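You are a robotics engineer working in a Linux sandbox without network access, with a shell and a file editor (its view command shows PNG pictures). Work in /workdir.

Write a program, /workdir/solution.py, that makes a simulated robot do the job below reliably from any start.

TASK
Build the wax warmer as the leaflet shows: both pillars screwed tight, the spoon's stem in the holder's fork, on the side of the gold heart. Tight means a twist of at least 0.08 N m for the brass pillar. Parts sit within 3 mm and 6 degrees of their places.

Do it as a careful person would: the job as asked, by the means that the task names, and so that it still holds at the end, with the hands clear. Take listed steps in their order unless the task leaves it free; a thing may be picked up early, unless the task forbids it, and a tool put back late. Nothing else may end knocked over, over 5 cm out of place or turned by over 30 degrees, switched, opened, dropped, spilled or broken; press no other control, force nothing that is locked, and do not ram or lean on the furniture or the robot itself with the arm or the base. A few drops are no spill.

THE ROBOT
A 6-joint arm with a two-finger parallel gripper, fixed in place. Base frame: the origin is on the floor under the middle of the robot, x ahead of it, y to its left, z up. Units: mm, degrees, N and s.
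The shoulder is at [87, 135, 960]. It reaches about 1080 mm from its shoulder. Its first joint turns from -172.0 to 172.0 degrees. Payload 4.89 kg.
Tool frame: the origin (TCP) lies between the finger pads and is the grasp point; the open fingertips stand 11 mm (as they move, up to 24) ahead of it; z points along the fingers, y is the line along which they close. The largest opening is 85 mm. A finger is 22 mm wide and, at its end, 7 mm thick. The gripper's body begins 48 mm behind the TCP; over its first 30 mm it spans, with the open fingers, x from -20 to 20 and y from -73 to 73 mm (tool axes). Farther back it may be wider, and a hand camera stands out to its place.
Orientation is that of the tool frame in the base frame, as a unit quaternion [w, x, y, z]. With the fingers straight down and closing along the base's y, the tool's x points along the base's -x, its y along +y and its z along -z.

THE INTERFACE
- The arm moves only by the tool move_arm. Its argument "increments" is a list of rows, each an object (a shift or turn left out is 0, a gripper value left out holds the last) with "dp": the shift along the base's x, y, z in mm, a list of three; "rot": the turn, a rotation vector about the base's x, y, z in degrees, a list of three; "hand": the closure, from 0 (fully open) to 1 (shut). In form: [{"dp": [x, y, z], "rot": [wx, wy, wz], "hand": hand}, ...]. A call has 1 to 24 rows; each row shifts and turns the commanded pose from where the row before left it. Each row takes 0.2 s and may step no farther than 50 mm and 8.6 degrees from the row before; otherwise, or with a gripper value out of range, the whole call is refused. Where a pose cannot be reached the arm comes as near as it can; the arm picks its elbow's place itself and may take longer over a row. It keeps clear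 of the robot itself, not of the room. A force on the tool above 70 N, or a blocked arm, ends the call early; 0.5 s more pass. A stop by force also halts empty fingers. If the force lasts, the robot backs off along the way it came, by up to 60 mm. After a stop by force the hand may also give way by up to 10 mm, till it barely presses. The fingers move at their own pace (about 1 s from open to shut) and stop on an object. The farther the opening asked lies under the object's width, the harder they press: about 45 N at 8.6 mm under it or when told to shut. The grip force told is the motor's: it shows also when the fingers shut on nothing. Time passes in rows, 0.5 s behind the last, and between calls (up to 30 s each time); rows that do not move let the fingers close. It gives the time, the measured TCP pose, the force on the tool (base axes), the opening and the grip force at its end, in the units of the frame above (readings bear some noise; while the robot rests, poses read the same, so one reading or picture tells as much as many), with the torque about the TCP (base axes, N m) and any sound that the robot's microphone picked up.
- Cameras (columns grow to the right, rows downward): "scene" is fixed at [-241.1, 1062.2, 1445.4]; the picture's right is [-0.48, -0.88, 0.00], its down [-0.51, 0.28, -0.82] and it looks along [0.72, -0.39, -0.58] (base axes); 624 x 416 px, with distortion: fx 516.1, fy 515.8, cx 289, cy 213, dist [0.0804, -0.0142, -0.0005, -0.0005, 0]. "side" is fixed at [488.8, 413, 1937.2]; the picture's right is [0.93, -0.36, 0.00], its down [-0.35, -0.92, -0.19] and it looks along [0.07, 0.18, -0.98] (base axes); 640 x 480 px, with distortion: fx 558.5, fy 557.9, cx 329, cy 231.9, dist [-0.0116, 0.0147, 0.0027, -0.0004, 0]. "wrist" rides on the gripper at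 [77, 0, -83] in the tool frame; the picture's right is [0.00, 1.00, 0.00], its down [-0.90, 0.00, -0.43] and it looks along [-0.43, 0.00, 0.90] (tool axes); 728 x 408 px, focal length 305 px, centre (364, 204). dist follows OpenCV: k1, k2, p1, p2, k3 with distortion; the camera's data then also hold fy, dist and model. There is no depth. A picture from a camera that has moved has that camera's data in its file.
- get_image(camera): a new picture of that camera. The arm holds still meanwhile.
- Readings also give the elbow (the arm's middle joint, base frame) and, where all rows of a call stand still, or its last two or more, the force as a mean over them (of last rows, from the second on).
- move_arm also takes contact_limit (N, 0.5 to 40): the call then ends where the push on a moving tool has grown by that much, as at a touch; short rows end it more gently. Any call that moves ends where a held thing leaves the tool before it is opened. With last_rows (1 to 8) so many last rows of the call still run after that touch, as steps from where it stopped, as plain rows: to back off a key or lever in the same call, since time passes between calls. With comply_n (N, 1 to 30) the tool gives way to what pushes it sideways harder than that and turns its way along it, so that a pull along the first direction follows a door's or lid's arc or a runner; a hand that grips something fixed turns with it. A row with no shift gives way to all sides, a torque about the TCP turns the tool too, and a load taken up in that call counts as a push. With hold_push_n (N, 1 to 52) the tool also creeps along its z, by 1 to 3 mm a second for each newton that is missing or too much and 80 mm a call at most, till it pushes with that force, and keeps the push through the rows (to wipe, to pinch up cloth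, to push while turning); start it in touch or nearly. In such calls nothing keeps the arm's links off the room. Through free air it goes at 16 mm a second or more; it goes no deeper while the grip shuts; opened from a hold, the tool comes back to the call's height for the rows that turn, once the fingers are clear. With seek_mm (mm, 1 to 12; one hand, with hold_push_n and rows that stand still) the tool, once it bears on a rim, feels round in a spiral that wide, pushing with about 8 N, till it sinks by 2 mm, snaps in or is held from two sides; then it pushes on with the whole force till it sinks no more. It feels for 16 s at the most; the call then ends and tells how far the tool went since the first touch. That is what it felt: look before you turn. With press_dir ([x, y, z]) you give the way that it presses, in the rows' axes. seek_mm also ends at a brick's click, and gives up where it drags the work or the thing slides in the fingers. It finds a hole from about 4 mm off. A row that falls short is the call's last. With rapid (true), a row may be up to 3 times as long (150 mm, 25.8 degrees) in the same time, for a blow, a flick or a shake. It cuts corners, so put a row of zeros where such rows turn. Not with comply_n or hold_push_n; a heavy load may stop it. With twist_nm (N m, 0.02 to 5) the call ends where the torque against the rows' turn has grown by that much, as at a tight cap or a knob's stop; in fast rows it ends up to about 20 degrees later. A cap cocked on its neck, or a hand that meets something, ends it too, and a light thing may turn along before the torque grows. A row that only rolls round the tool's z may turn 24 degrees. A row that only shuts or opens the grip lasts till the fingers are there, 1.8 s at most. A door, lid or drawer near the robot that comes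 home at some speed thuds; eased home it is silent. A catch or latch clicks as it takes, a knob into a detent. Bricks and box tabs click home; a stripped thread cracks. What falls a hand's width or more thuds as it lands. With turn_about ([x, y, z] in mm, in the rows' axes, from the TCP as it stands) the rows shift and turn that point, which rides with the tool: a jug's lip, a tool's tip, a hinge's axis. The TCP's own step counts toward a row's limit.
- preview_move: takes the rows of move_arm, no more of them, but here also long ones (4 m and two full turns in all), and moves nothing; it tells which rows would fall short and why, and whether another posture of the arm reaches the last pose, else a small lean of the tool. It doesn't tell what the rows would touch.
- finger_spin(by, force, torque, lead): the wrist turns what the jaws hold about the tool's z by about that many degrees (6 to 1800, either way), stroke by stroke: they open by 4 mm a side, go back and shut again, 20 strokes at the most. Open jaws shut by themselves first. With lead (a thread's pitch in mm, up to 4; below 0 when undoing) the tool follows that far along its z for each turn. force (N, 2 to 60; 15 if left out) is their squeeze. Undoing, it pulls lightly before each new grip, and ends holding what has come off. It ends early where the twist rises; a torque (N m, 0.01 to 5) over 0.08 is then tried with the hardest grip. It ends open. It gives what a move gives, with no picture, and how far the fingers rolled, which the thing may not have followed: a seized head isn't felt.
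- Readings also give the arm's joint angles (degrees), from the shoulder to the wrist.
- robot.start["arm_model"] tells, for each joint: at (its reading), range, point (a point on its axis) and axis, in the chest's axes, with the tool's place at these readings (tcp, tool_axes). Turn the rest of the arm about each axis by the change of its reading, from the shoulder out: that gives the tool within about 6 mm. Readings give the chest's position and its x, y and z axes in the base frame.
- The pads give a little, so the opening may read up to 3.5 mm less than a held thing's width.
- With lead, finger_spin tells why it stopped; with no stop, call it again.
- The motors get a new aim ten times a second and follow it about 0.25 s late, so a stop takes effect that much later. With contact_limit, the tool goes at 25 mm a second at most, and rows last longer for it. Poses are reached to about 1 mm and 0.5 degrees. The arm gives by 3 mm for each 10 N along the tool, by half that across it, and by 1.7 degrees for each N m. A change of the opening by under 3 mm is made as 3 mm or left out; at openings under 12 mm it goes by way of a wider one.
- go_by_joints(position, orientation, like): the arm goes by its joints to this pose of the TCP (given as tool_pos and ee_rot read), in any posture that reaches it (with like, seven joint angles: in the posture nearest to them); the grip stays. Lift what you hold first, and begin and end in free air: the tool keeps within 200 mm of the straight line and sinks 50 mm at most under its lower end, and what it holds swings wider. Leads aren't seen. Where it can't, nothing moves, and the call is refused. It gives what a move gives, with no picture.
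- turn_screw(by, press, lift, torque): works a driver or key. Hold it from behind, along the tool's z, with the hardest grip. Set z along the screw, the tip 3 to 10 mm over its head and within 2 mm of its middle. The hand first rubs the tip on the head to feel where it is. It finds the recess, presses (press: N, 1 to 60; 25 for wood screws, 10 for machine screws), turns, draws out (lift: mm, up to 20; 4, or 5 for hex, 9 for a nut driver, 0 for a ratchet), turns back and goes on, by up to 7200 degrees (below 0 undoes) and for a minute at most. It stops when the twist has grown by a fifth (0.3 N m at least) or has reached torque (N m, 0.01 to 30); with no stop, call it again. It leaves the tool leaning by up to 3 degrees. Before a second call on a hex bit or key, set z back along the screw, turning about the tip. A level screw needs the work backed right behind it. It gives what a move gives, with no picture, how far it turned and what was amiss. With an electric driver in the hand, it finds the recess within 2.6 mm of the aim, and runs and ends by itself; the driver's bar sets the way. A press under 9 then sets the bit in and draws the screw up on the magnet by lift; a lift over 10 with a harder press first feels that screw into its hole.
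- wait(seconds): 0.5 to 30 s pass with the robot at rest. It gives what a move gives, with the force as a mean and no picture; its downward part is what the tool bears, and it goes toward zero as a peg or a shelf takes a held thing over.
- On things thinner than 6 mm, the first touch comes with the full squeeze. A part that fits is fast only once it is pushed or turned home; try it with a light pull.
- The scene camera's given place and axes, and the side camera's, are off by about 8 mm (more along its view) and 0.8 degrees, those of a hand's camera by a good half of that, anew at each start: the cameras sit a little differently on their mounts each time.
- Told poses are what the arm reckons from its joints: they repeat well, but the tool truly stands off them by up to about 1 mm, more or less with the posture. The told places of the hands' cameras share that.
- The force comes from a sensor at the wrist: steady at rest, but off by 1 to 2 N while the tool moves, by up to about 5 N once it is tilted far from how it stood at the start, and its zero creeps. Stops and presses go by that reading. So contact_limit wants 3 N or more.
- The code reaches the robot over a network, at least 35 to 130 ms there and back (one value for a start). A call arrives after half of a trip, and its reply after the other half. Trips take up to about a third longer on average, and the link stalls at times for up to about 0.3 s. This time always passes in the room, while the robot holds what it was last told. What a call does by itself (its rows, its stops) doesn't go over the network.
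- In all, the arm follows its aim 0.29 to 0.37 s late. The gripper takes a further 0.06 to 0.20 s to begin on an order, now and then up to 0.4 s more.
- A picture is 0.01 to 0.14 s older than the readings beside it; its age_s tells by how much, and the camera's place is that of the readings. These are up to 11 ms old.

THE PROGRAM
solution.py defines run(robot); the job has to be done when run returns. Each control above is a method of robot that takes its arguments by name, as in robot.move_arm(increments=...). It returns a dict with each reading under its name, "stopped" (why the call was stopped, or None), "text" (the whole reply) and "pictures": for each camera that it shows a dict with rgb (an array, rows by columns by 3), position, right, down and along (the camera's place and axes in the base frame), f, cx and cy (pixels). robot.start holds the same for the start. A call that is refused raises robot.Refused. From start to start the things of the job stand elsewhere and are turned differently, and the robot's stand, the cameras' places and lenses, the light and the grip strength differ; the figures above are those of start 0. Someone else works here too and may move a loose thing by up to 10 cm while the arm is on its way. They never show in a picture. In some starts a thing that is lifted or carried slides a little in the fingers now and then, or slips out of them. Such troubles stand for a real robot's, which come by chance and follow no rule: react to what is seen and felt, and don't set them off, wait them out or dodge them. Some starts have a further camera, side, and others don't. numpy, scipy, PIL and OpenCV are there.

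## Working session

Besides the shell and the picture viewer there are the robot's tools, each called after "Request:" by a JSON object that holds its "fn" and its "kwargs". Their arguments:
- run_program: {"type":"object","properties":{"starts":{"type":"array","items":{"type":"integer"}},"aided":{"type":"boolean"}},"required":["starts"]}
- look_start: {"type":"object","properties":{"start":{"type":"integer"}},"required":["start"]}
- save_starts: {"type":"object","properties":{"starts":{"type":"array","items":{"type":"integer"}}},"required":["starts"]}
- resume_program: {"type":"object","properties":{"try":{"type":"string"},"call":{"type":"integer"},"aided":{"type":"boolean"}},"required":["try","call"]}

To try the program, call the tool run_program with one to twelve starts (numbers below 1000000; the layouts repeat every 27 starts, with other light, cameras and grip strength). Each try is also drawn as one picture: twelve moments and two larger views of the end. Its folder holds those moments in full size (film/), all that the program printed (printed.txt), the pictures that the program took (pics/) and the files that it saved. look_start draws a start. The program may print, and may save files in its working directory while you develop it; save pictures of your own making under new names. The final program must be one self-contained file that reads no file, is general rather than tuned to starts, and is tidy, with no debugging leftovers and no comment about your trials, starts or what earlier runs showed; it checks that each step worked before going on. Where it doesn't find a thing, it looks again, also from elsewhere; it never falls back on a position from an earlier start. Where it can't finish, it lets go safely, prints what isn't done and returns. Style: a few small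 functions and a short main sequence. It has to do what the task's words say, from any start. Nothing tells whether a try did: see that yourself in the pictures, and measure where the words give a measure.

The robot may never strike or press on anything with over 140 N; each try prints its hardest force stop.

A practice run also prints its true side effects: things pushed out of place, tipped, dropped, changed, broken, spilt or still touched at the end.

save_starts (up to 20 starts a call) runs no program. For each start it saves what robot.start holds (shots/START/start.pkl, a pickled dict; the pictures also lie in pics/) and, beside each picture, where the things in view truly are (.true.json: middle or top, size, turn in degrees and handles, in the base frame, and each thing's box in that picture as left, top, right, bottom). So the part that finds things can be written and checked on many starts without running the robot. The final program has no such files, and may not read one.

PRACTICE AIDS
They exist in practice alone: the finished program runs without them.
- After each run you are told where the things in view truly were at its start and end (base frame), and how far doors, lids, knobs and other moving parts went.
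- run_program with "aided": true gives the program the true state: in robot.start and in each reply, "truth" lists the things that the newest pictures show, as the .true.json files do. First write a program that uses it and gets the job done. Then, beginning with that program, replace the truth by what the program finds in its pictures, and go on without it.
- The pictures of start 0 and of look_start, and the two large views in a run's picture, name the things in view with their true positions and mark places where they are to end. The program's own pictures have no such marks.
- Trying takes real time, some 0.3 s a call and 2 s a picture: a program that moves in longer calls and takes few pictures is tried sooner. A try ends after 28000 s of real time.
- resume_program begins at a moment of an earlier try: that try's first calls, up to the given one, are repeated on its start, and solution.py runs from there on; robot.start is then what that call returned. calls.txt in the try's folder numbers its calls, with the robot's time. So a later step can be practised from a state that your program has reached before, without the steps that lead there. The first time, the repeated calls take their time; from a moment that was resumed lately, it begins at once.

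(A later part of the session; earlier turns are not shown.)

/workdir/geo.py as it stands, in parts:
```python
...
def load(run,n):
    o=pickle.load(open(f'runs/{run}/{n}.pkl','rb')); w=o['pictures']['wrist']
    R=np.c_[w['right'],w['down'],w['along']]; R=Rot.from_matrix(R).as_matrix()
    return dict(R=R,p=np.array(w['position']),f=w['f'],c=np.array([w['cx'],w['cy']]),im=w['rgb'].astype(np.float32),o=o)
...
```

```bash
cd /workdir; cat t10.py; echo ------; cat t5.py; echo ------; cat t1.py; echo ------; cat runs/011_start20/solution.py | head -150
```

```text
from t5 import *
F=pickle.load(open('fine.pkl','rb'))
GOALS=[(LIGHT,[0,0,-5]),(PILLAR,[50,0,5.5]),(PILLAR,[-50,0,5.5]),(HOLDER,[0,0,55]),(SPOON,[0,0,61.7])]
def tidy(part,T):
    if part is LIGHT and T[2,2]>.99: T=pose(spot(T,part.middle)-part.middle)
    return frame(spot(T),T[:3,2],.01*X-Z) if part.round else T
def desc(p,T,part): 
    dep=(p.grip.worth[np.argmin(np.abs(p.grip.tools-p.grasp).sum((1,2)))])
    return '%4.1f t%2.0f/%2.0f o%d'%(p.worth,angle((T@p.grasp)[:3,2],-Z),angle((p.goal@p.grasp)[:3,2],-Z),p.opening) if p.grasp is not None else 'NONE'
def one(s):
    kin=Kinematics(pickle.load(open(f'shots/{s}/start.pkl','rb'))); B=level(CAL[s][0]); loose=[(PARTS[n],tidy(PARTS[n],T)) for n,T,T2,_,_ in F[s]]; built=[]; out=f'{s:2d}'; t0=time.time()
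    for part,g in GOALS:
        R=[]
        for i,(p,T) in enumerate(loose):
            if p is not part: continue
            room=Room(kin,B,moved(B,STANDS+BACKDROP+BASE.pieces)+[q for j,(p2,T2) in enumerate(loose+built) if j!=i for q in moved(T2,p2.pieces)])
            R.append((room.plan(part,T,[B@pose(g)]),i,room))
        p,i,room=max(R,key=lambda r:r[0].worth); T=loose.pop(i)[1]; built.append((part,B@pose(g)))
        if p.worth<15:
            out+=f' |{part.name[:2]} '+(desc(p,T,part) if p.grasp is not None else 'NONE')
            st=B@pose([0,-200,DESK])@turn(Z,-90*(part is PILLAR))@part.rest
            p=room.plan(part,T,[st]); out+=' stage '+(desc(p,T,part) if p.grasp is not None else 'NONE')
            p=room.plan(part,tidy(part,st),[B@pose(g)]); out+=' then %.0f'%p.worth
    print(out,'%.0fs'%(time.time()-t0),flush=True)
if __name__=='__main__': pmap(one,RUNS)
------
from t4 import *
PARTS={p.name:p for p in(SPOON,HOLDER,LIGHT,PILLAR)}
def close(s,part,T,M):
    fs=glob.glob(f'{RUNS[s]}/{part.name.split()[-1]}?_0.pkl'); c=[[V(RUNS[s],os.path.basename(f)[:-5]+k,M) for k in'01'] for f in fs if os.path.exists(f[:-5]+'1.pkl')] or [[V(RUNS[s],'survey0',M)]]
    return min(c,key=lambda vs:norm(np.mean([v.project(spot(T,part.middle)[None])[0] for v in vs],0)-[364,162]))
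def one(s):
    r=RUNS[s]; B,M=CAL[s]; B=level(B); vs=[V(r,f'survey{k}',M).cover(moved(B,BACKDROP),0) for k in range(3)]; out=f'{s:2d} '; res=[]; t0=time.time()
    for part in(SPOON,HOLDER,LIGHT,PILLAR,PILLAR):
        G=grid((-480,520),(-330,200),{SPOON:10,HOLDER:10,LIGHT:13,PILLAR:7}[part])
        T,q=search(vs,part,B@pose(BOARD*Z),G)
        cv=close(s,part,T,M); T2,q2=best_fit(cv,part,T)
        t=min(truth(r,part.name),key=lambda t:norm(spot(T2,part.middle)-t['centre']))
        out+=f'|{part.name[:2]} %.2f %.2f d%.0f/%.0f e%s t%.0f'%(q,q2,norm(spot(T,part.middle)-spot(T2,part.middle)),angle(T[:3,2],T2[:3,2]),np.round(spot(T2,part.middle)-t['centre']).astype(int),angle(T2[:3,2],Z)-t['tilt'])
        res.append((part.name,T,T2,q,q2))
        for v in vs: v.cover(moved(T,part.pieces),1)
    print(out,'%.0fs'%(time.time()-t0),flush=True); return s,res
if __name__=='__main__': pickle.dump(dict(pmap(one,RUNS)),open('fine.pkl','wb'))
------
from off import *
def one(s):
    r=RUNS[s]; t=truth(r,'base')[0]; B0=pose(np.array(t['centre'])+3*Z,-45*Z); t0=time.time()
    vs=[V(r,n) for n in NAMES if os.path.exists(f'{r}/{n}.pkl')]; c0=vs[0].camera
    B,sup=fit(vs,BASE,B0,reaches=(12,10,8,6,4,3,2,2,2),calibrate=True); M=inv(c0)@vs[0].camera; dt=time.time()-t0
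    per=[]
    for v in vs:
        b,q=fit([v],BASE,B,(1,.3),(2,2,2)); per.append(spot(inv(B)@b))
    return s,B,M,np.r_[spot(inv(B0)@B),turn_of(inv(B0)@B),spot(M),turn_of(M),np.abs(per).max(0),sup]
C=[f'cal{k}' for k in range(5)]; S=[f'survey{k}' for k in range(3)]
for NAMES in (C,['cal0','cal2','cal4']+S,['cal0','cal4']+S,C+S):
    R=pmap(one,RUNS); A=np.array([r[3] for r in R]); print(NAMES); print(A.mean(0)); print(A.std(0))
print(A)
pickle.dump({r[0]:r[1:3] for r in R},open('cal.pkl','wb'))
------
import cv2
import numpy as np
from scipy.ndimage import gaussian_filter1d, map_coordinates
from scipy.optimize import least_squares
from scipy.spatial.transform import Rotation

X, Y, Z = np.eye(3)


class Trouble(Exception):
    """A step did not go as it should have."""


# ---------------------------------------------------------------- poses (4 x 4, mm and degrees)

def pose(at=(0, 0, 0), turn=(0, 0, 0)):
    """The pose with this origin and rotation vector; both may be stacks."""
    turn = np.asarray(turn, float)
    T = np.tile(np.eye(4), turn.shape[:-1] + (1, 1))
    T[..., :3, :3] = Rotation.from_rotvec(turn, degrees=True).as_matrix()
    T[..., :3, 3] = at
    return T


def turn(axis, angle):
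    return pose(turn=np.multiply.outer(angle, axis))


def turn_of(T):
    return Rotation.from_matrix(T[..., :3, :3]).as_rotvec(degrees=True)


def frame(at, z, x):
    """The pose whose z axis is z and whose x axis is nearest to x."""
    return pose(at, Rotation.align_vectors([z, x], [Z, X], [np.inf, 1])[0].as_rotvec(degrees=True))


def apply(T, points):
    return np.asarray(points, float) @ np.swapaxes(T[..., :3, :3], -1, -2) + T[..., None, :3, 3]


def spot(T, point=(0, 0, 0)):
    return T[..., :3, :3] @ np.asarray(point, float) + T[..., :3, 3]


def raised(T, height):
    return pose(height * Z) @ T


def angle(a, b):
    return np.degrees(np.arccos(np.clip(np.sum(a * b, -1), -1, 1)))


inv, norm = np.linalg.inv, np.linalg.norm
DOWN = turn(Y, 180)  # the tool's attitude with the fingers down and the camera towards -x


# ---------------------------------------------------------------- the arm

class Kinematics:
    """The arm's joints, from the model that the robot gives of itself."""

    def __init__(self, start):
        model = start["arm_model"]
        self.live = [i for i, axis in enumerate(model["axis"]) if np.any(axis)]
        self.rest, self.range, self.axes, points = (
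            np.array(model[key])[self.live] for key in ("at", "range", "axis", "point"))
        self.points = points + start["chest position"]
        self.tool = frame(np.add(model["tcp"], start["chest position"]),
                          model["tool_axes"][2], model["tool_axes"][0])

    def forward(self, joints):
        """Tool poses, and each joint's point and axis, for a stack of joint angles."""
        T, points, axes = np.eye(4), [], []
        for point, axis, change in zip(self.points, self.axes, (joints - self.rest).T):
            T = T @ pose(point) @ turn(axis, change) @ pose(-point)
            points.append(spot(T, point))
            axes.append(T[:, :3, :3] @ axis)
        return T @ self.tool, np.stack(points, 1), np.stack(axes, 1)

    def inverse(self, goals):
        """Joint angles for a stack of tool poses, and which of them lie well within reach."""
        goals = np.asarray(goals)
        bearing = lambda T: np.degrees(np.arctan2(T[..., 1, 3], T[..., 0, 3]))
        joints = np.tile([0.0, 45, 70, 110, 90, 0], (len(goals), 1))
        joints[:, 0] = bearing(goals) - 7
        for step in range(25):
            T, points, axes = self.forward(joints)
            if step == 0:
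                side = np.swapaxes(T[:, :3, :3], 1, 2) @ goals[:, :3, :3]
                joints[:, 5] = np.degrees(np.arctan2(side[:, 1, 0] - side[:, 0, 1], side[:, 0, 0] + side[:, 1, 1]))
                continue
            error = np.c_[spot(goals) - spot(T), 200 * np.radians(turn_of(goals @ inv(T)))]
            J = np.concatenate([np.cross(axes, spot(T)[:, None] - points), 200 * axes], 2)
            change = np.linalg.solve(J @ np.swapaxes(J, 1, 2) + 25 * np.eye(6), J @ error[..., None])
            joints += np.clip(np.degrees(change[..., 0]), -20, 20)
            joints[:, 2] = np.maximum(joints[:, 2], 8)
        joints[:, 5] = (joints[:, 5] + 180) % 360 - 180
        inside = (joints > self.range[:, 0] + [5, 5, 14, 5, 5, 5]) & (joints < self.range[:, 1] - 5)
        return joints, (norm(error, axis=1) < 0.5) & inside.all(1) & (np.abs(joints[:, 4] - 90) < 68)


class Arm:
    """Moves the tool, and keeps its commanded pose (aim) and the last readings."""

    def __init__(self, robot):
        self.robot, self.kin = robot, Kinematics(robot.start)
        self.note(robot.start, lost=True)

    def note(self, reply, lost=False):
        w, x, y, z = reply["ee_rot"]
        self.reply = reply
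        self.tool = pose(reply["tool_pos"], Rotation.from_quat([x, y, z, w]).as_rotvec(degrees=True))
        self.opening = reply["opening"]
        if lost:
            self.aim = self.tool

    def follow(self, path, opening=None, **options):
        """Runs through these poses, one to a row; False if the arm stopped or fell short."""
        for first in range(0, len(path), 24):
            rows = []
            for T in path[first:first + 24]:
                rows.append({"dp": (spot(T) - spot(self.aim)).tolist(), "rot": turn_of(T @ inv(self.aim)).tolist()})
                self.aim = T
            if opening is not None:
                rows[0]["hand"] = float(np.clip(1 - opening / 85, 0, 1))
            reply = self.robot.move_arm(increments=rows, **options)
            halted = bool(reply["stopped"]) or any(key.startswith("out of reach") for key in reply)
            self.note(reply, lost=halted)
            if halted:
                return False
        return True

    def line(self, goal, step=30, **options):
        shift, swing = spot(goal) - spot(self.aim), turn_of(goal @ inv(self.aim))
        count = int(np.ceil(max(norm(shift) / step, norm(swing) / 6, 1)))
        parts = np.arange(1, count + 1)[:, None] / count
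        path = pose(turn=parts * swing) @ self.aim
        path[:, :3, 3] = spot(self.aim) + parts * shift
        return self.follow(path, **options)

    def route(self, start, goal):
        """Poses from start to goal with the joints turning evenly, never below the straight line."""
        (first, last), _ = self.kin.inverse([start, goal])
        for count in range(2, 200):
            parts = np.linspace(0, 1, count)[:, None]
            path = self.kin.forward(first + parts * (last - first))[0]
            path[:, 2, 3] = np.maximum(path[:, 2, 3], np.linspace(start[2, 3], goal[2, 3], count))
            path[0], path[-1] = start, goal
            if (norm(np.diff(spot(path), axis=0), axis=1).max() < 35
```

```bash
cd /workdir; cat t2.py; cat t11.py; cat mont.py
```

```text
from off import *
CAL=pickle.load(open('cal.pkl','rb'))
def level(B): return frame(spot(B),Z,B[:3,0])
def ortho(s,n,x0,x1,y0,y1,z,S,step=20):
    B,M=CAL[s]; B=level(B); v=V(RUNS[s],n,M)
    xs,ys=np.meshgrid(np.arange(x0,x1,1/S),np.arange(y1,y0,-1/S))
    u=v.project(apply(B,np.stack([xs,ys,0*xs+z],-1))).astype('f4')
    im=cv2.remap(v.rgb[...,::-1].copy(),u[...,0],u[...,1],cv2.INTER_CUBIC); g=im.copy()
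    for a in range(-(-x0//step)*step,x1,step): cv2.line(g,(int((a-x0)*S),0),(int((a-x0)*S),9999),(255,0,0),1); cv2.putText(im,str(a),(int((a-x0)*S),10),0,.33,(0,0,0))
    for a in range(-(-y0//step)*step,y1,step): cv2.line(g,(0,int((y1-a)*S)),(9999,int((y1-a)*S)),(255,0,0),1); cv2.putText(im,str(a),(0,int((y1-a)*S)),0,.33,(0,0,0))
    return cv2.addWeighted(im,.75,g,.25,0)
if __name__=='__main__':
    mont([ortho(20,'survey2',50,320,-70,110,-8,2.6),ortho(20,'survey1',50,320,-70,110,-8,2.6),ortho(20,'survey0',-250,20,-70,110,-6,2.6),ortho(20,'survey1',-250,20,-70,110,-6,2.6)],2,'v/a.png')
from t10 import *
s=10; kin=Kinematics(pickle.load(open(f'shots/{s}/start.pkl','rb'))); B=level(CAL[s][0])
T=tidy(PILLAR,[T for n,T,_,_,_ in F[s] if n=='pillar' and spot(inv(B)@T)[0]<-280][0]); room=Room(kin,B,moved(B,STANDS+BACKDROP+BASE.pieces))
for zz,w in((12,17),(16,15),(19,15),(41,15),(53,22.8)):
    g=grip(w,[turn(Z,r)@frame([0,0,zz],X,Z) for r in range(-40,41,4)],range(-60,61,5),(3,)); tools=T@g.tools; ok=kin.inverse(tools)[1]
    P=list(product(range(-40,41,4),range(-60,61,5)))
    pts=hand(w,w+5); k=np.flatnonzero(ok); W=room.body(tools[k],pts)[0]; x,y,z=apply(room.to_grid,W).T; d=room.heights[1][np.int32(y+.5),np.int32(x+.5)]-z
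    for j in np.argsort(d.max(0))[:3]:
        i=d[:,j].argmax(); print(zz,P[k[j]],d[i,j].round(1),pts[i] if i<len(pts) else 'wrist',spot(inv(B),W[j,i]).round(),kin.inverse(tools[k[j]][None])[0].round())
import sys,cv2,numpy as np
def mont(ims,cols,out,scale=1.0,labels=None):
    ims=[cv2.resize(i,None,fx=scale,fy=scale,interpolation=cv2.INTER_CUBIC if scale>1 else cv2.INTER_AREA) for i in ims]
    h=max(i.shape[0] for i in ims);w=max(i.shape[1] for i in ims)
    rows=(len(ims)+cols-1)//cols
    M=np.zeros((rows*h,cols*w,3),np.uint8)
    for k,i in enumerate(ims):
        r,c=divmod(k,cols); M[r*h:r*h+i.shape[0],c*w:c*w+i.shape[1]]=i
        if labels: cv2.putText(M,str(labels[k]),(c*w+4,r*h+18),0,0.6,(0,255,0),2)
    cv2.imwrite(out,M)
import pickle
def P(run,n): return pickle.load(open(f'runs/{run}/{n}.pkl','rb'))['pictures']['wrist']
def L(run,n): return P(run,n)['rgb'][...,::-1].copy()
```

View /workdir/start0/pics/000_scene.png

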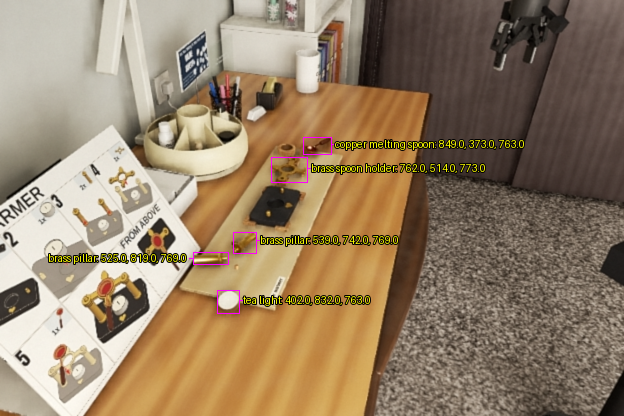

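View /workdir/start0/pics/000_side.png

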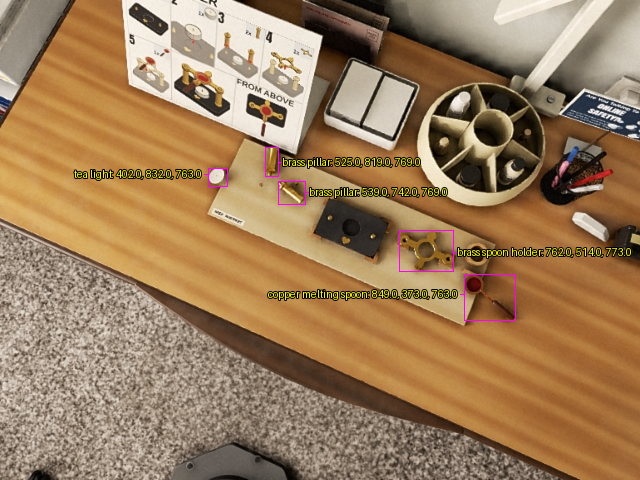

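```bash
cd /workdir; sed -n 150,330p runs/011_start20/solution.py; cat t4.py; cat t3.py; cat runs/011_start20/calls.txt | head -30; ls runs/011_start20 runs
```

```text
            if (norm(np.diff(spot(path), axis=0), axis=1).max() < 35
                    and norm(turn_of(path[1:] @ inv(path[:-1])), axis=1).max() < 8):
                return path[1:]
        raise Trouble("there is no way to that pose")

    def grip(self, opening):
        self.follow([self.aim], opening=opening)
        return self.opening

    def settle(self):
        self.note(self.robot.wait(seconds=0.5))


import pickle
np.set_printoptions(precision=2,suppress=True,linewidth=170)
def brief(o):
    return ' | '.join(l for l in o['text'].split('\n') if not l.startswith(('chest','elbow','joints allow','ee_rot','joint angles')))
def pic(a,name,cam='wrist'):
    o=a.robot.get_image(camera=cam); o['aim']=a.aim; o['tool']=a.tool; o['opening']=a.opening
    pickle.dump(o,open(f'{name}.pkl','wb')); return o
def tr(o,name): return [(t['centre'],t['yaw'],t['tilt']) for t in o.get('truth',[]) if t['name']==name]
CAM=frame([77,0,-84],[-0.431,0,0.902],Y)
def view(a,B,target,dist,yaw,pitch,side=0,up=8):
    c=[]
    for dp in (0,8,16,24):
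        T=B.copy(); T[:3,3]=target
        T=T@turn(Z,90+yaw)@turn(Y,25.5-pitch-dp)@DOWN@CAM; T[:3,3]=target
        c.append(T@turn(X,up)@pose([side,0,-dist])@turn(X,-up)@inv(CAM))
    ok=a.kin.inverse(c)[1]
    if not ok.any(): print('no view'); return False
    a.follow(a.route(a.aim,c[int(np.argmax(ok))])); a.settle(); return True
def run(robot):
    a=Arm(robot)
    B=pose([600,570,775],-45*Z)
    view(a,B,spot(B),350,0,25); o=pic(a,'first')
    B=pose(tr(o,'iron warmer base')[0][0]+3*Z,-45*Z)
    T={}
    for k,x in enumerate((-230,0,230)):
        view(a,B,spot(B,[x,0,-16]),380,0,25); o=pic(a,f'survey{k}')
        for t in o['truth']:
            if t['name'] in('tea light','brass pillar','brass spoon holder','copper melting spoon'): T[(t['name'],tuple(t['centre']))]=t
    for k,(yaw,pitch) in enumerate([(-100,25),(-45,48),(0,15),(45,48),(100,25)]):
        if view(a,B,spot(B),200,yaw,pitch,up=4): pic(a,f'cal{k}')
    view(a,B,spot(B),250,0,25)
    for n,(name,c) in enumerate(sorted(T,key=lambda k:spot(inv(B),k[1])[0])):
        for k,s in enumerate((-60,60)):
            if view(a,B,np.array(c),195,0,25,s): pic(a,f'{name.split()[-1]}{n}_{k}')
from off import *
from itertools import islice
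CAL=pickle.load(open('cal.pkl','rb'))
def level(B): return frame(spot(B),Z,B[:3,0])
def flips(part,T):
    m=spot(T,part.middle if part is PILLAR else (0,0,0)); return [T]+([pose(m,180*Z)@pose(-m)@T] if part in(PILLAR,HOLDER) else [])
def one(s):
    r=RUNS[s]; B,M=CAL[s]; B=level(B); vs=[V(r,f'survey{k}',M).cover(moved(B,BACKDROP),0) for k in range(3)]; out=f'{s:2d} '; res=[]; t0=time.time()
    for part,n in((SPOON,1),(HOLDER,1),(LIGHT,1),(PILLAR,2)):
        G=grid((-480,520),(-330,200),{SPOON:10,HOLDER:10,LIGHT:13,PILLAR:7}[part])
        C=[]
        for g in islice(sightings(vs,part,B@pose(BOARD*Z),G),5):
            T,q=max((fit(vs,part,h,(20,20),(10,8,6,4,3,2,2)) for h in flips(part,g)),key=lambda a:a[1])
            e=min(norm(spot(T,part.middle)-t['centre']) for t in truth(r,part.name)); C.append((q,e,T))
        out+=f' | {part.name[:4]} '+' '.join('%.2f%s'%(q,'(%.0f)'%e if e<15 else '') for q,e,_ in C)
        for k in range(n):
            q,e,T=max(C,key=lambda c:c[0]); res.append((part.name,T)); C=[c for c in C if norm(spot(c[2],part.middle)-spot(T,part.middle))>15]
            for v in vs: v.cover(moved(T,part.pieces),1)
    print(out,'%.1fs'%(time.time()-t0),flush=True); return s,res
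if __name__=='__main__': pickle.dump(dict(pmap(one,RUNS)),open('coarse.pkl','wb'))
from t2 import *
A=np.array([np.hstack([ortho(s,'survey0',-520,-120,-120,330,-25,1.3,40),ortho(s,'survey1',-120,120,-120,330,-25,1.3,40),ortho(s,'survey2',120,560,-120,330,-25,1.3,40)]) for s in RUNS])
cv2.imwrite('v/a.png',np.median(A,0).astype(np.uint8))
ims=[]
for s in RUNS:
    B,M=CAL[s]; B=level(B); v=V(RUNS[s],'survey1',M)
    xs,ys=np.meshgrid(np.arange(-320,340,2.4),np.arange(180,-110,-2.4)); u=v.project(apply(B,np.stack([xs,ys,0*xs-10],-1))).astype('f4')
    ims.append(cv2.remap(v.rgb[...,::-1].copy(),u[...,0],u[...,1],cv2.INTER_LINEAR))
mont(ims,5,'v/b.png',1,list(RUNS))
1 2.3 s move_arm
2 3.4 s wait
3 3.4 s get_image
4 5.7 s move_arm
5 6.7 s wait
6 6.8 s get_image
7 8.9 s move_arm
8 9.9 s wait
9 10.0 s get_image
10 12.1 s move_arm
11 13.1 s wait
12 13.2 s get_image
13 16.5 s move_arm
14 17.5 s wait
15 17.6 s get_image
16 19.8 s move_arm
17 20.9 s wait
18 20.9 s get_image
19 23.2 s move_arm
20 24.3 s wait
21 24.3 s get_image
22 27.4 s move_arm
23 28.5 s wait
24 28.5 s get_image
25 31.6 s move_arm
26 32.7 s wait
27 32.8 s get_image
28 36.2 s move_arm
29 37.2 s wait
30 39.1 s move_arm
runs:
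003_start2
004_start2
005_start2
006_start2
007_start2
008_start2
009_start2
010_start2
011_start20
012_start0
012_start1
012_start10
012_start11
012_start12
012_start13
012_start15
012_start16
012_start3
012_start5
012_start7
012_start9
013_start14
013_start17
013_start18
013_start19
013_start21
013_start22
013_start23
013_start24
013_start25
013_start4
013_start6
013_start8

runs/011_start20:
cal0.pkl
cal1.pkl
cal2.pkl
cal3.pkl
cal4.pkl
calls.txt
film
film.png
first.pkl
holder3_0.pkl
holder3_1.pkl
light0_0.pkl
light0_1.pkl
pics
pillar1_0.pkl
pillar1_1.pkl
pillar2_0.pkl
pillar2_1.pkl
printed.txt
solution.py
spoon4_0.pkl
spoon4_1.pkl
survey0.pkl
survey1.pkl
survey2.pkl
```

```bash
cd /workdir; cat runs/008*/printed.txt | cut -c1-420 | tail -50; python3 - <<'E'
import pickle
s=pickle.load(open('shots/0/start.pkl','rb'))
print({k:(v if k not in('pictures','text','arm_model') else '...') for k,v in s.items()})
print(s['pictures'].keys(), {k:v for k,v in s['pictures']['wrist'].items() if k!='rgb'})
E
```

```text
time: 9.4 | tool_pos: [357.8, 722.4, 787.6] | force: [0.4, 0.1, 1.1] | mean force: [0.53, 0.04, 1.04] | wrist_torque: [-0.03, 0.0, 0.03] | opening: 15.7 | finger_force: 38.1
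(array([[  56.63,   58.57,   87.43,  196.11,  128.79, -152.35]]), array([ True]))
time: 16.9 | tool_pos: [509.5, 650.9, 827.9] | force: [-1.7, -0.8, -1.1] | mean force: [-1.59, -0.73, -1.13] | wrist_torque: [0.09, -0.07, 0.02] | opening: 15.7 | finger_force: 38.0 [([527.0, 654.0, 824.0], -159.0, 0), ([472.0, 693.0, 769.0], 133.0, 86)] [526.36 653.47 776.  ] [509.6  650.42 812.29]
time: 20.3 | tool_pos: [509.4, 651.1, 816.0] | force: [-2.0, -0.7, -0.4] | wrist_torque: [0.09, -0.11, 0.07] | opening: 15.7 | finger_force: 37.7 | stopped in row 13: the force on the tool changed by as much as was asked; the commanded pose now lies on the row's line, as far along as the tool got
foot h [-0.2   0.68  3.71]
[([527.0, 654.0, 813.0], -159.0, 0), ([472.0, 693.0, 769.0], 133.0, 86)]
time: 21.8 | tool_pos: [509.1, 649.9, 816.2] | force: [-1.9, -1.0, -0.6] | mean force: [-1.87, -0.95, -0.48] | wrist_torque: [0.12, -0.16, 0.04] | opening: 37.5 | finger_force: 0.0
[([527.0, 654.0, 813.0], -159.0, 0), ([472.0, 693.0, 769.0], 133.0, 86)]
[([527.0, 654.0, 813.0], -159.0, 0), ([472.0, 693.0, 769.0], 133.0, 86)]
[([527.0, 654.0, 813.0], -159.0, 0), ([472.0, 693.0, 769.0], 133.0, 86)]
{'stopped': None, 'text': '...', 'time': 0.0, 'tool_pos': [559.6, 35.6, 1029.8], 'ee_rot': [0.001, 0.0, 1.0, 0.0], 'force': [0.0, 0.0, 0.0], 'wrist_torque': [0.0, 0.0, 0.0], 'opening': 85.2, 'finger_force': 0.0, 'joint angles': [-11.5, 0.9, 0.0, 105.9, 106.9, 90.0, -11.5], 'elbow': [68.0, 6.1, 1384.9], 'chest position': [-0.2, 0.0, 960.0], 'chest axes': [[1.0, 0.0, 0.0], [0.0, 1.0, 0.0], [0.0, 0.0, 1.0]], 'pictures': '...', 'arm_model': '...'}
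dict_keys(['scene', 'wrist', 'side']) {'position': array([ 483. ,   35.4, 1113.6]), 'right': array([-6.e-04,  1.e+00,  3.e-04]), 'down': array([9.021e-01, 4.000e-04, 4.314e-01]), 'along': array([ 4.314e-01,  6.000e-04, -9.021e-01]), 'f': 304.9, 'cx': 364.0, 'cy': 204.0, 'age_s': 0.022}
```

```bash
cd /workdir; cat t5.out | cut -c1-230 | head -30; cat runs/009*/printed.txt | cut -c1-520 | tail -8; grep -n "finger_spin" -B6 -A6 runs/009*/solution.py | tail -30
```

```text
 1 |sp 0.95 0.89 d0/1 e[1 0 0] t-1|ho 0.82 0.77 d1/2 e[2 1 1] t1|te 0.97 0.93 d2/2 e[1 0 2] t1|pi 0.92 0.95 d0/0 e[0 0 1] t-1|pi 0.70 0.85 d1/2 e[0 0 2] t-1 4s
 0 |sp 0.90 0.85 d1/3 e[1 0 2] t-1|ho 0.69 0.69 d3/1 e[3 2 3] t1|te 1.00 1.00 d1/1 e[1 1 3] t1|pi 0.80 0.87 d11/171 e[0 0 3] t-0|pi 0.46 0.88 d2/4 e[0 0 2] t1 5s
 3 |sp 0.97 0.93 d0/1 e[0 2 1] t0|ho 0.80 0.80 d0/1 e[2 3 2] t0|te 0.97 0.93 d0/1 e[0 1 0] t3|pi 0.90 0.97 d2/1 e[-1  1  2] t-1|pi 0.78 0.74 d4/5 e[0 1 2] t1 4s
 4 |sp 0.88 0.88 d1/1 e[0 0 1] t1|ho 0.73 0.72 d2/1 e[3 2 1] t0|te 1.00 0.89 d0/1 e[2 0 1] t4|pi 0.83 0.79 d1/3 e[1 0 1] t1|pi 0.67 0.78 d3/9 e[0 0 2] t1 4s
 5 |sp 0.86 0.85 d1/4 e[ 0 -1  1] t1|ho 0.73 0.73 d1/1 e[-2  0  1] t1|te 0.91 0.97 d1/2 e[ 0 -1  2] t-0|pi 0.72 0.85 d2/2 e[-1 -1  2] t0|pi 0.96 0.98 d0/1 e[1 0 1] t0 4s
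 6 |sp 0.90 0.85 d0/1 e[0 0 1] t0|ho 0.73 0.75 d2/1 e[2 0 1] t0|te 0.99 0.88 d1/8 e[ 1 -1  0] t5|pi 0.81 0.88 d1/1 e[ 1 -1  1] t-1|pi 0.79 0.94 d1/1 e[ 1 -1  1] t0 4s
 8 |sp 0.95 0.94 d1/1 e[0 0 0] t0|ho 0.80 0.72 d3/2 e[2 2 1] t2|te 0.98 0.89 d1/2 e[0 0 1] t1|pi 0.91 0.94 d1/1 e[0 0 1] t1|pi 0.94 0.97 d0/1 e[0 0 1] t0 4s
 7 |sp 0.90 0.88 d1/1 e[ 1 -1  2] t-1|ho 0.75 0.71 d1/0 e[2 1 1] t0|te 1.00 0.89 d1/0 e[ 1 -1  1] t4|pi 0.78 0.96 d2/5 e[ 0 -1  1] t0|pi 0.63 0.94 d5/5 e[0 0 1] t1 5s
 9 |sp 0.89 0.88 d1/0 e[0 0 0] t0|ho 0.76 0.72 d2/0 e[-2  2  2] t-1|te 0.95 1.00 d1/4 e[-1  0  1] t0|pi 0.93 0.96 d0/1 e[-1 -1  2] t0|pi 0.89 0.93 d1/0 e[ 0 -1  2] t-0 4s
10 |sp 0.94 0.91 d1/2 e[1 0 1] t0|ho 0.77 0.75 d1/2 e[3 2 1] t1|te 1.00 0.95 d1/2 e[ 1 -1  1] t5|pi 0.94 0.66 d28/5 e[ 12  21 -13] t-1|pi 0.79 0.84 d1/5 e[2 0 2] t-1 4s
11 |sp 0.94 0.95 d0/1 e[-1 -1  1] t-0|ho 0.83 0.82 d0/0 e[-2 -1  1] t0|te 0.99 0.93 d0/3 e[ 0 -1  0] t4|pi 0.83 0.93 d1/3 e[-1 -1  1] t-1|pi 0.77 0.89 d4/9 e[-1  0  1] t1 4s
12 |sp 0.94 0.94 d1/0 e[0 0 1] t0|ho 0.72 0.75 d3/1 e[ 0 -3  2] t-0|te 1.00 0.96 d2/3 e[-1  0  1] t0|pi 0.82 0.88 d2/0 e[ 0 -1  1] t1|pi 0.83 0.77 d2/1 e[ 0 -1  2] t2 4s
13 |sp 0.68 0.77 d1/1 e[-1  0  0] t-0|ho 0.73 0.74 d1/1 e[1 0 1] t2|te 0.94 0.96 d1/3 e[-1  0  1] t1|pi 0.90 0.97 d1/1 e[-1  0  1] t0|pi 0.78 0.81 d3/4 e[0 0 0] t0 4s
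14 |sp 0.93 0.91 d1/1 e[-1  0  1] t-0|ho 0.75 0.74 d1/1 e[2 2 2] t1|te 1.00 0.95 d1/2 e[ 0 -2  1] t5|pi 0.86 0.94 d0/0 e[-1  0  2] t-0|pi 0.89 0.93 d1/0 e[0 0 2] t0 4s
16 |sp 0.86 0.87 d1/1 e[0 1 1] t0|ho 0.76 0.73 d2/1 e[-2  0  0] t-0|te 0.94 0.98 d2/2 e[0 0 2] t-1|pi 0.76 0.90 d5/6 e[0 0 3] t-0|pi 0.61 0.75 d1/5 e[ 0 -1  3] t3 5s
15 |sp 0.81 0.81 d1/1 e[-1  0  2] t0|ho 0.66 0.65 d2/3 e[1 1 1] t1|te 1.00 0.95 d1/1 e[-1  0  2] t1|pi 0.82 0.85 d0/1 e[-1 -1  1] t2|pi 0.66 0.81 d4/9 e[-1  0  2] t2 7s
17 |sp 0.95 0.96 d1/1 e[ 0 -2  1] t0|ho 0.76 0.72 d3/1 e[-2 -3  3] t1|te 0.95 0.98 d2/2 e[ 0 -2  3] t1|pi 0.92 0.94 d1/2 e[ 0 -1  2] t-0|pi 0.93 0.96 d1/2 e[ 0 -1  2] t-0 4s
18 |sp 0.79 0.85 d0/1 e[-1  1  1] t-0|ho 0.82 0.81 d1/0 e[-2  3  1] t-1|te 0.96 0.97 d2/2 e[-2  0  2] t2|pi 0.85 0.93 d1/1 e[-1  0  1] t0|pi 0.64 0.94 d3/3 e[-1  0  1] t-0 6s
19 |sp 0.90 0.86 d0/1 e[0 0 1] t0|ho 0.72 0.70 d3/4 e[2 1 1] t3|te 0.99 1.00 d2/4 e[ 0 -1  2] t0|pi 0.86 0.94 d1/0 e[ 1 -1  2] t0|pi 0.84 0.94 d1/1 e[ 1 -1  2] t-0 4s
20 |sp 0.90 0.93 d0/1 e[ 0 -1 -1] t1|ho 0.84 0.79 d1/0 e[1 1 0] t0|te 0.84 0.87 d0/2 e[ 0 -1 -1] t3|pi 0.79 0.88 d4/1 e[-1 -1  0] t0|pi 0.77 0.88 d1/1 e[-1 -1  0] t0 4s
21 |sp 0.91 0.89 d0/1 e[0 0 0] t-0|ho 0.77 0.76 d1/3 e[3 3 1] t1|te 0.99 0.98 d1/1 e[0 1 1] t1|pi 0.80 0.86 d0/1 e[0 0 1] t2|pi 0.79 0.94 d1/1 e[1 0 1] t0 4s
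22 |sp 0.91 0.87 d1/1 e[ 1  0 -1] t0|ho 0.72 0.72 d4/2 e[2 2 2] t1|te 0.97 0.93 d1/3 e[1 0 0] t5|pi 0.86 0.95 d1/3 e[0 0 0] t-1|pi 0.86 0.86 d1/4 e[1 0 1] t1 4s
23 |sp 0.93 0.93 d1/0 e[0 1 2] t0|ho 0.77 0.78 d0/0 e[-1 -2  2] t1|te 0.90 0.92 d2/4 e[-1  1  2] t-1|pi 0.94 0.98 d0/0 e[-1  1  2] t0|pi 0.78 0.86 d1/2 e[-1  0  2] t1 4s
24 |sp 0.91 0.87 d1/2 e[1 0 1] t0|ho 0.74 0.71 d2/1 e[2 2 1] t0|te 1.00 0.99 d2/1 e[1 1 2] t1|pi 0.91 0.94 d2/2 e[1 0 2] t2|pi 0.81 0.91 d0/1 e[1 1 2] t1 4s
25 |sp 0.78 0.81 d0/1 e[-1  2  1] t0|ho 0.72 0.75 d2/0 e[ 2 -1  2] t1|te 1.00 1.00 d2/3 e[-1  0  2] t0|pi 0.86 0.91 d0/1 e[0 0 2] t0|pi 0.87 0.84 d1/0 e[-1  1  2] t0 4s
the twist at the wrist rose to the torque asked for
([527.0, 654.0, 808.0], -157.0, 0)
time: 195.8 | tool_pos: [527.2, 654.1, 844.6] | ee_rot: [-0.015, -0.339, 0.941, 0.005] | force: [0.3, 0.0, -0.1] | mean force: [0.15, -0.04, -0.15] | wrist_torque: [0.0, 0.05, 0.01] | opening: 34.0 | finger_force: 0.1 | joint angles: [44.5, 51.1, 0.0, 59.6, 109.4, 88.8, 4.8] | elbow: [291.0, 236.9, 1227.0] | chest position: [-0.0, -0.1, 960.0] | chest axes: [[1.0, 0.0, 0.0], [0.0, 1.0, 0.0], [0.0, 0.0, 1.0]] | fingers rolled: 1.0 | strokes: 2 | stopped: the twist at the wrist rose to the torque asked for
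the twist at the wrist rose to the torque asked for
([527.0, 654.0, 808.0], -156.0, 0)
time: 208.5 | tool_pos: [527.4, 654.4, 844.5] | ee_rot: [-0.014, -0.324, 0.946, 0.004] | force: [-0.2, 0.0, -0.3] | mean force: [-0.28, 0.0, -0.08] | wrist_torque: [0.0, -0.04, 0.0] | opening: 33.2 | finger_force: 0.2 | joint angles: [44.5, 51.1, 0.0, 59.6, 109.3, 88.8, 6.7] | elbow: [291.0, 236.9, 1227.0] | chest position: [-0.0, -0.1, 960.0] | chest axes: [[1.0, 0.0, 0.0], [0.0, 1.0, 0.0], [0.0, 0.0, 1.0]] | fingers rolled: 1.0 | strokes: 2 | stopped: the twist at the wrist rose to the torque asked for
the twist at the wrist rose to the torque asked for
([527.0, 654.0, 808.0], -155.0, 0)
171-def run(robot):
172-    a=Arm(robot)
173-    B=pose([561.9,618.3,776.0],Z*-44.7)
174-    S=B@pose([-50,0,0])@turn(Z,90)@DOWN
175-    a.line(raised(S,100),opening=33); a.line(raised(S,5.5+54+12),contact_limit=5); pic(a,'s0')
176-    for k in range(8):
177:        o=robot.finger_spin(by=360,force=20,torque=0.12,lead=1.25); a.note(o,True); print(o['text'].replace('\n',' | ')); print(o['stopped']); o=pic(a,f's{k+1}'); print(tr(o,'brass pillar')[0])
```

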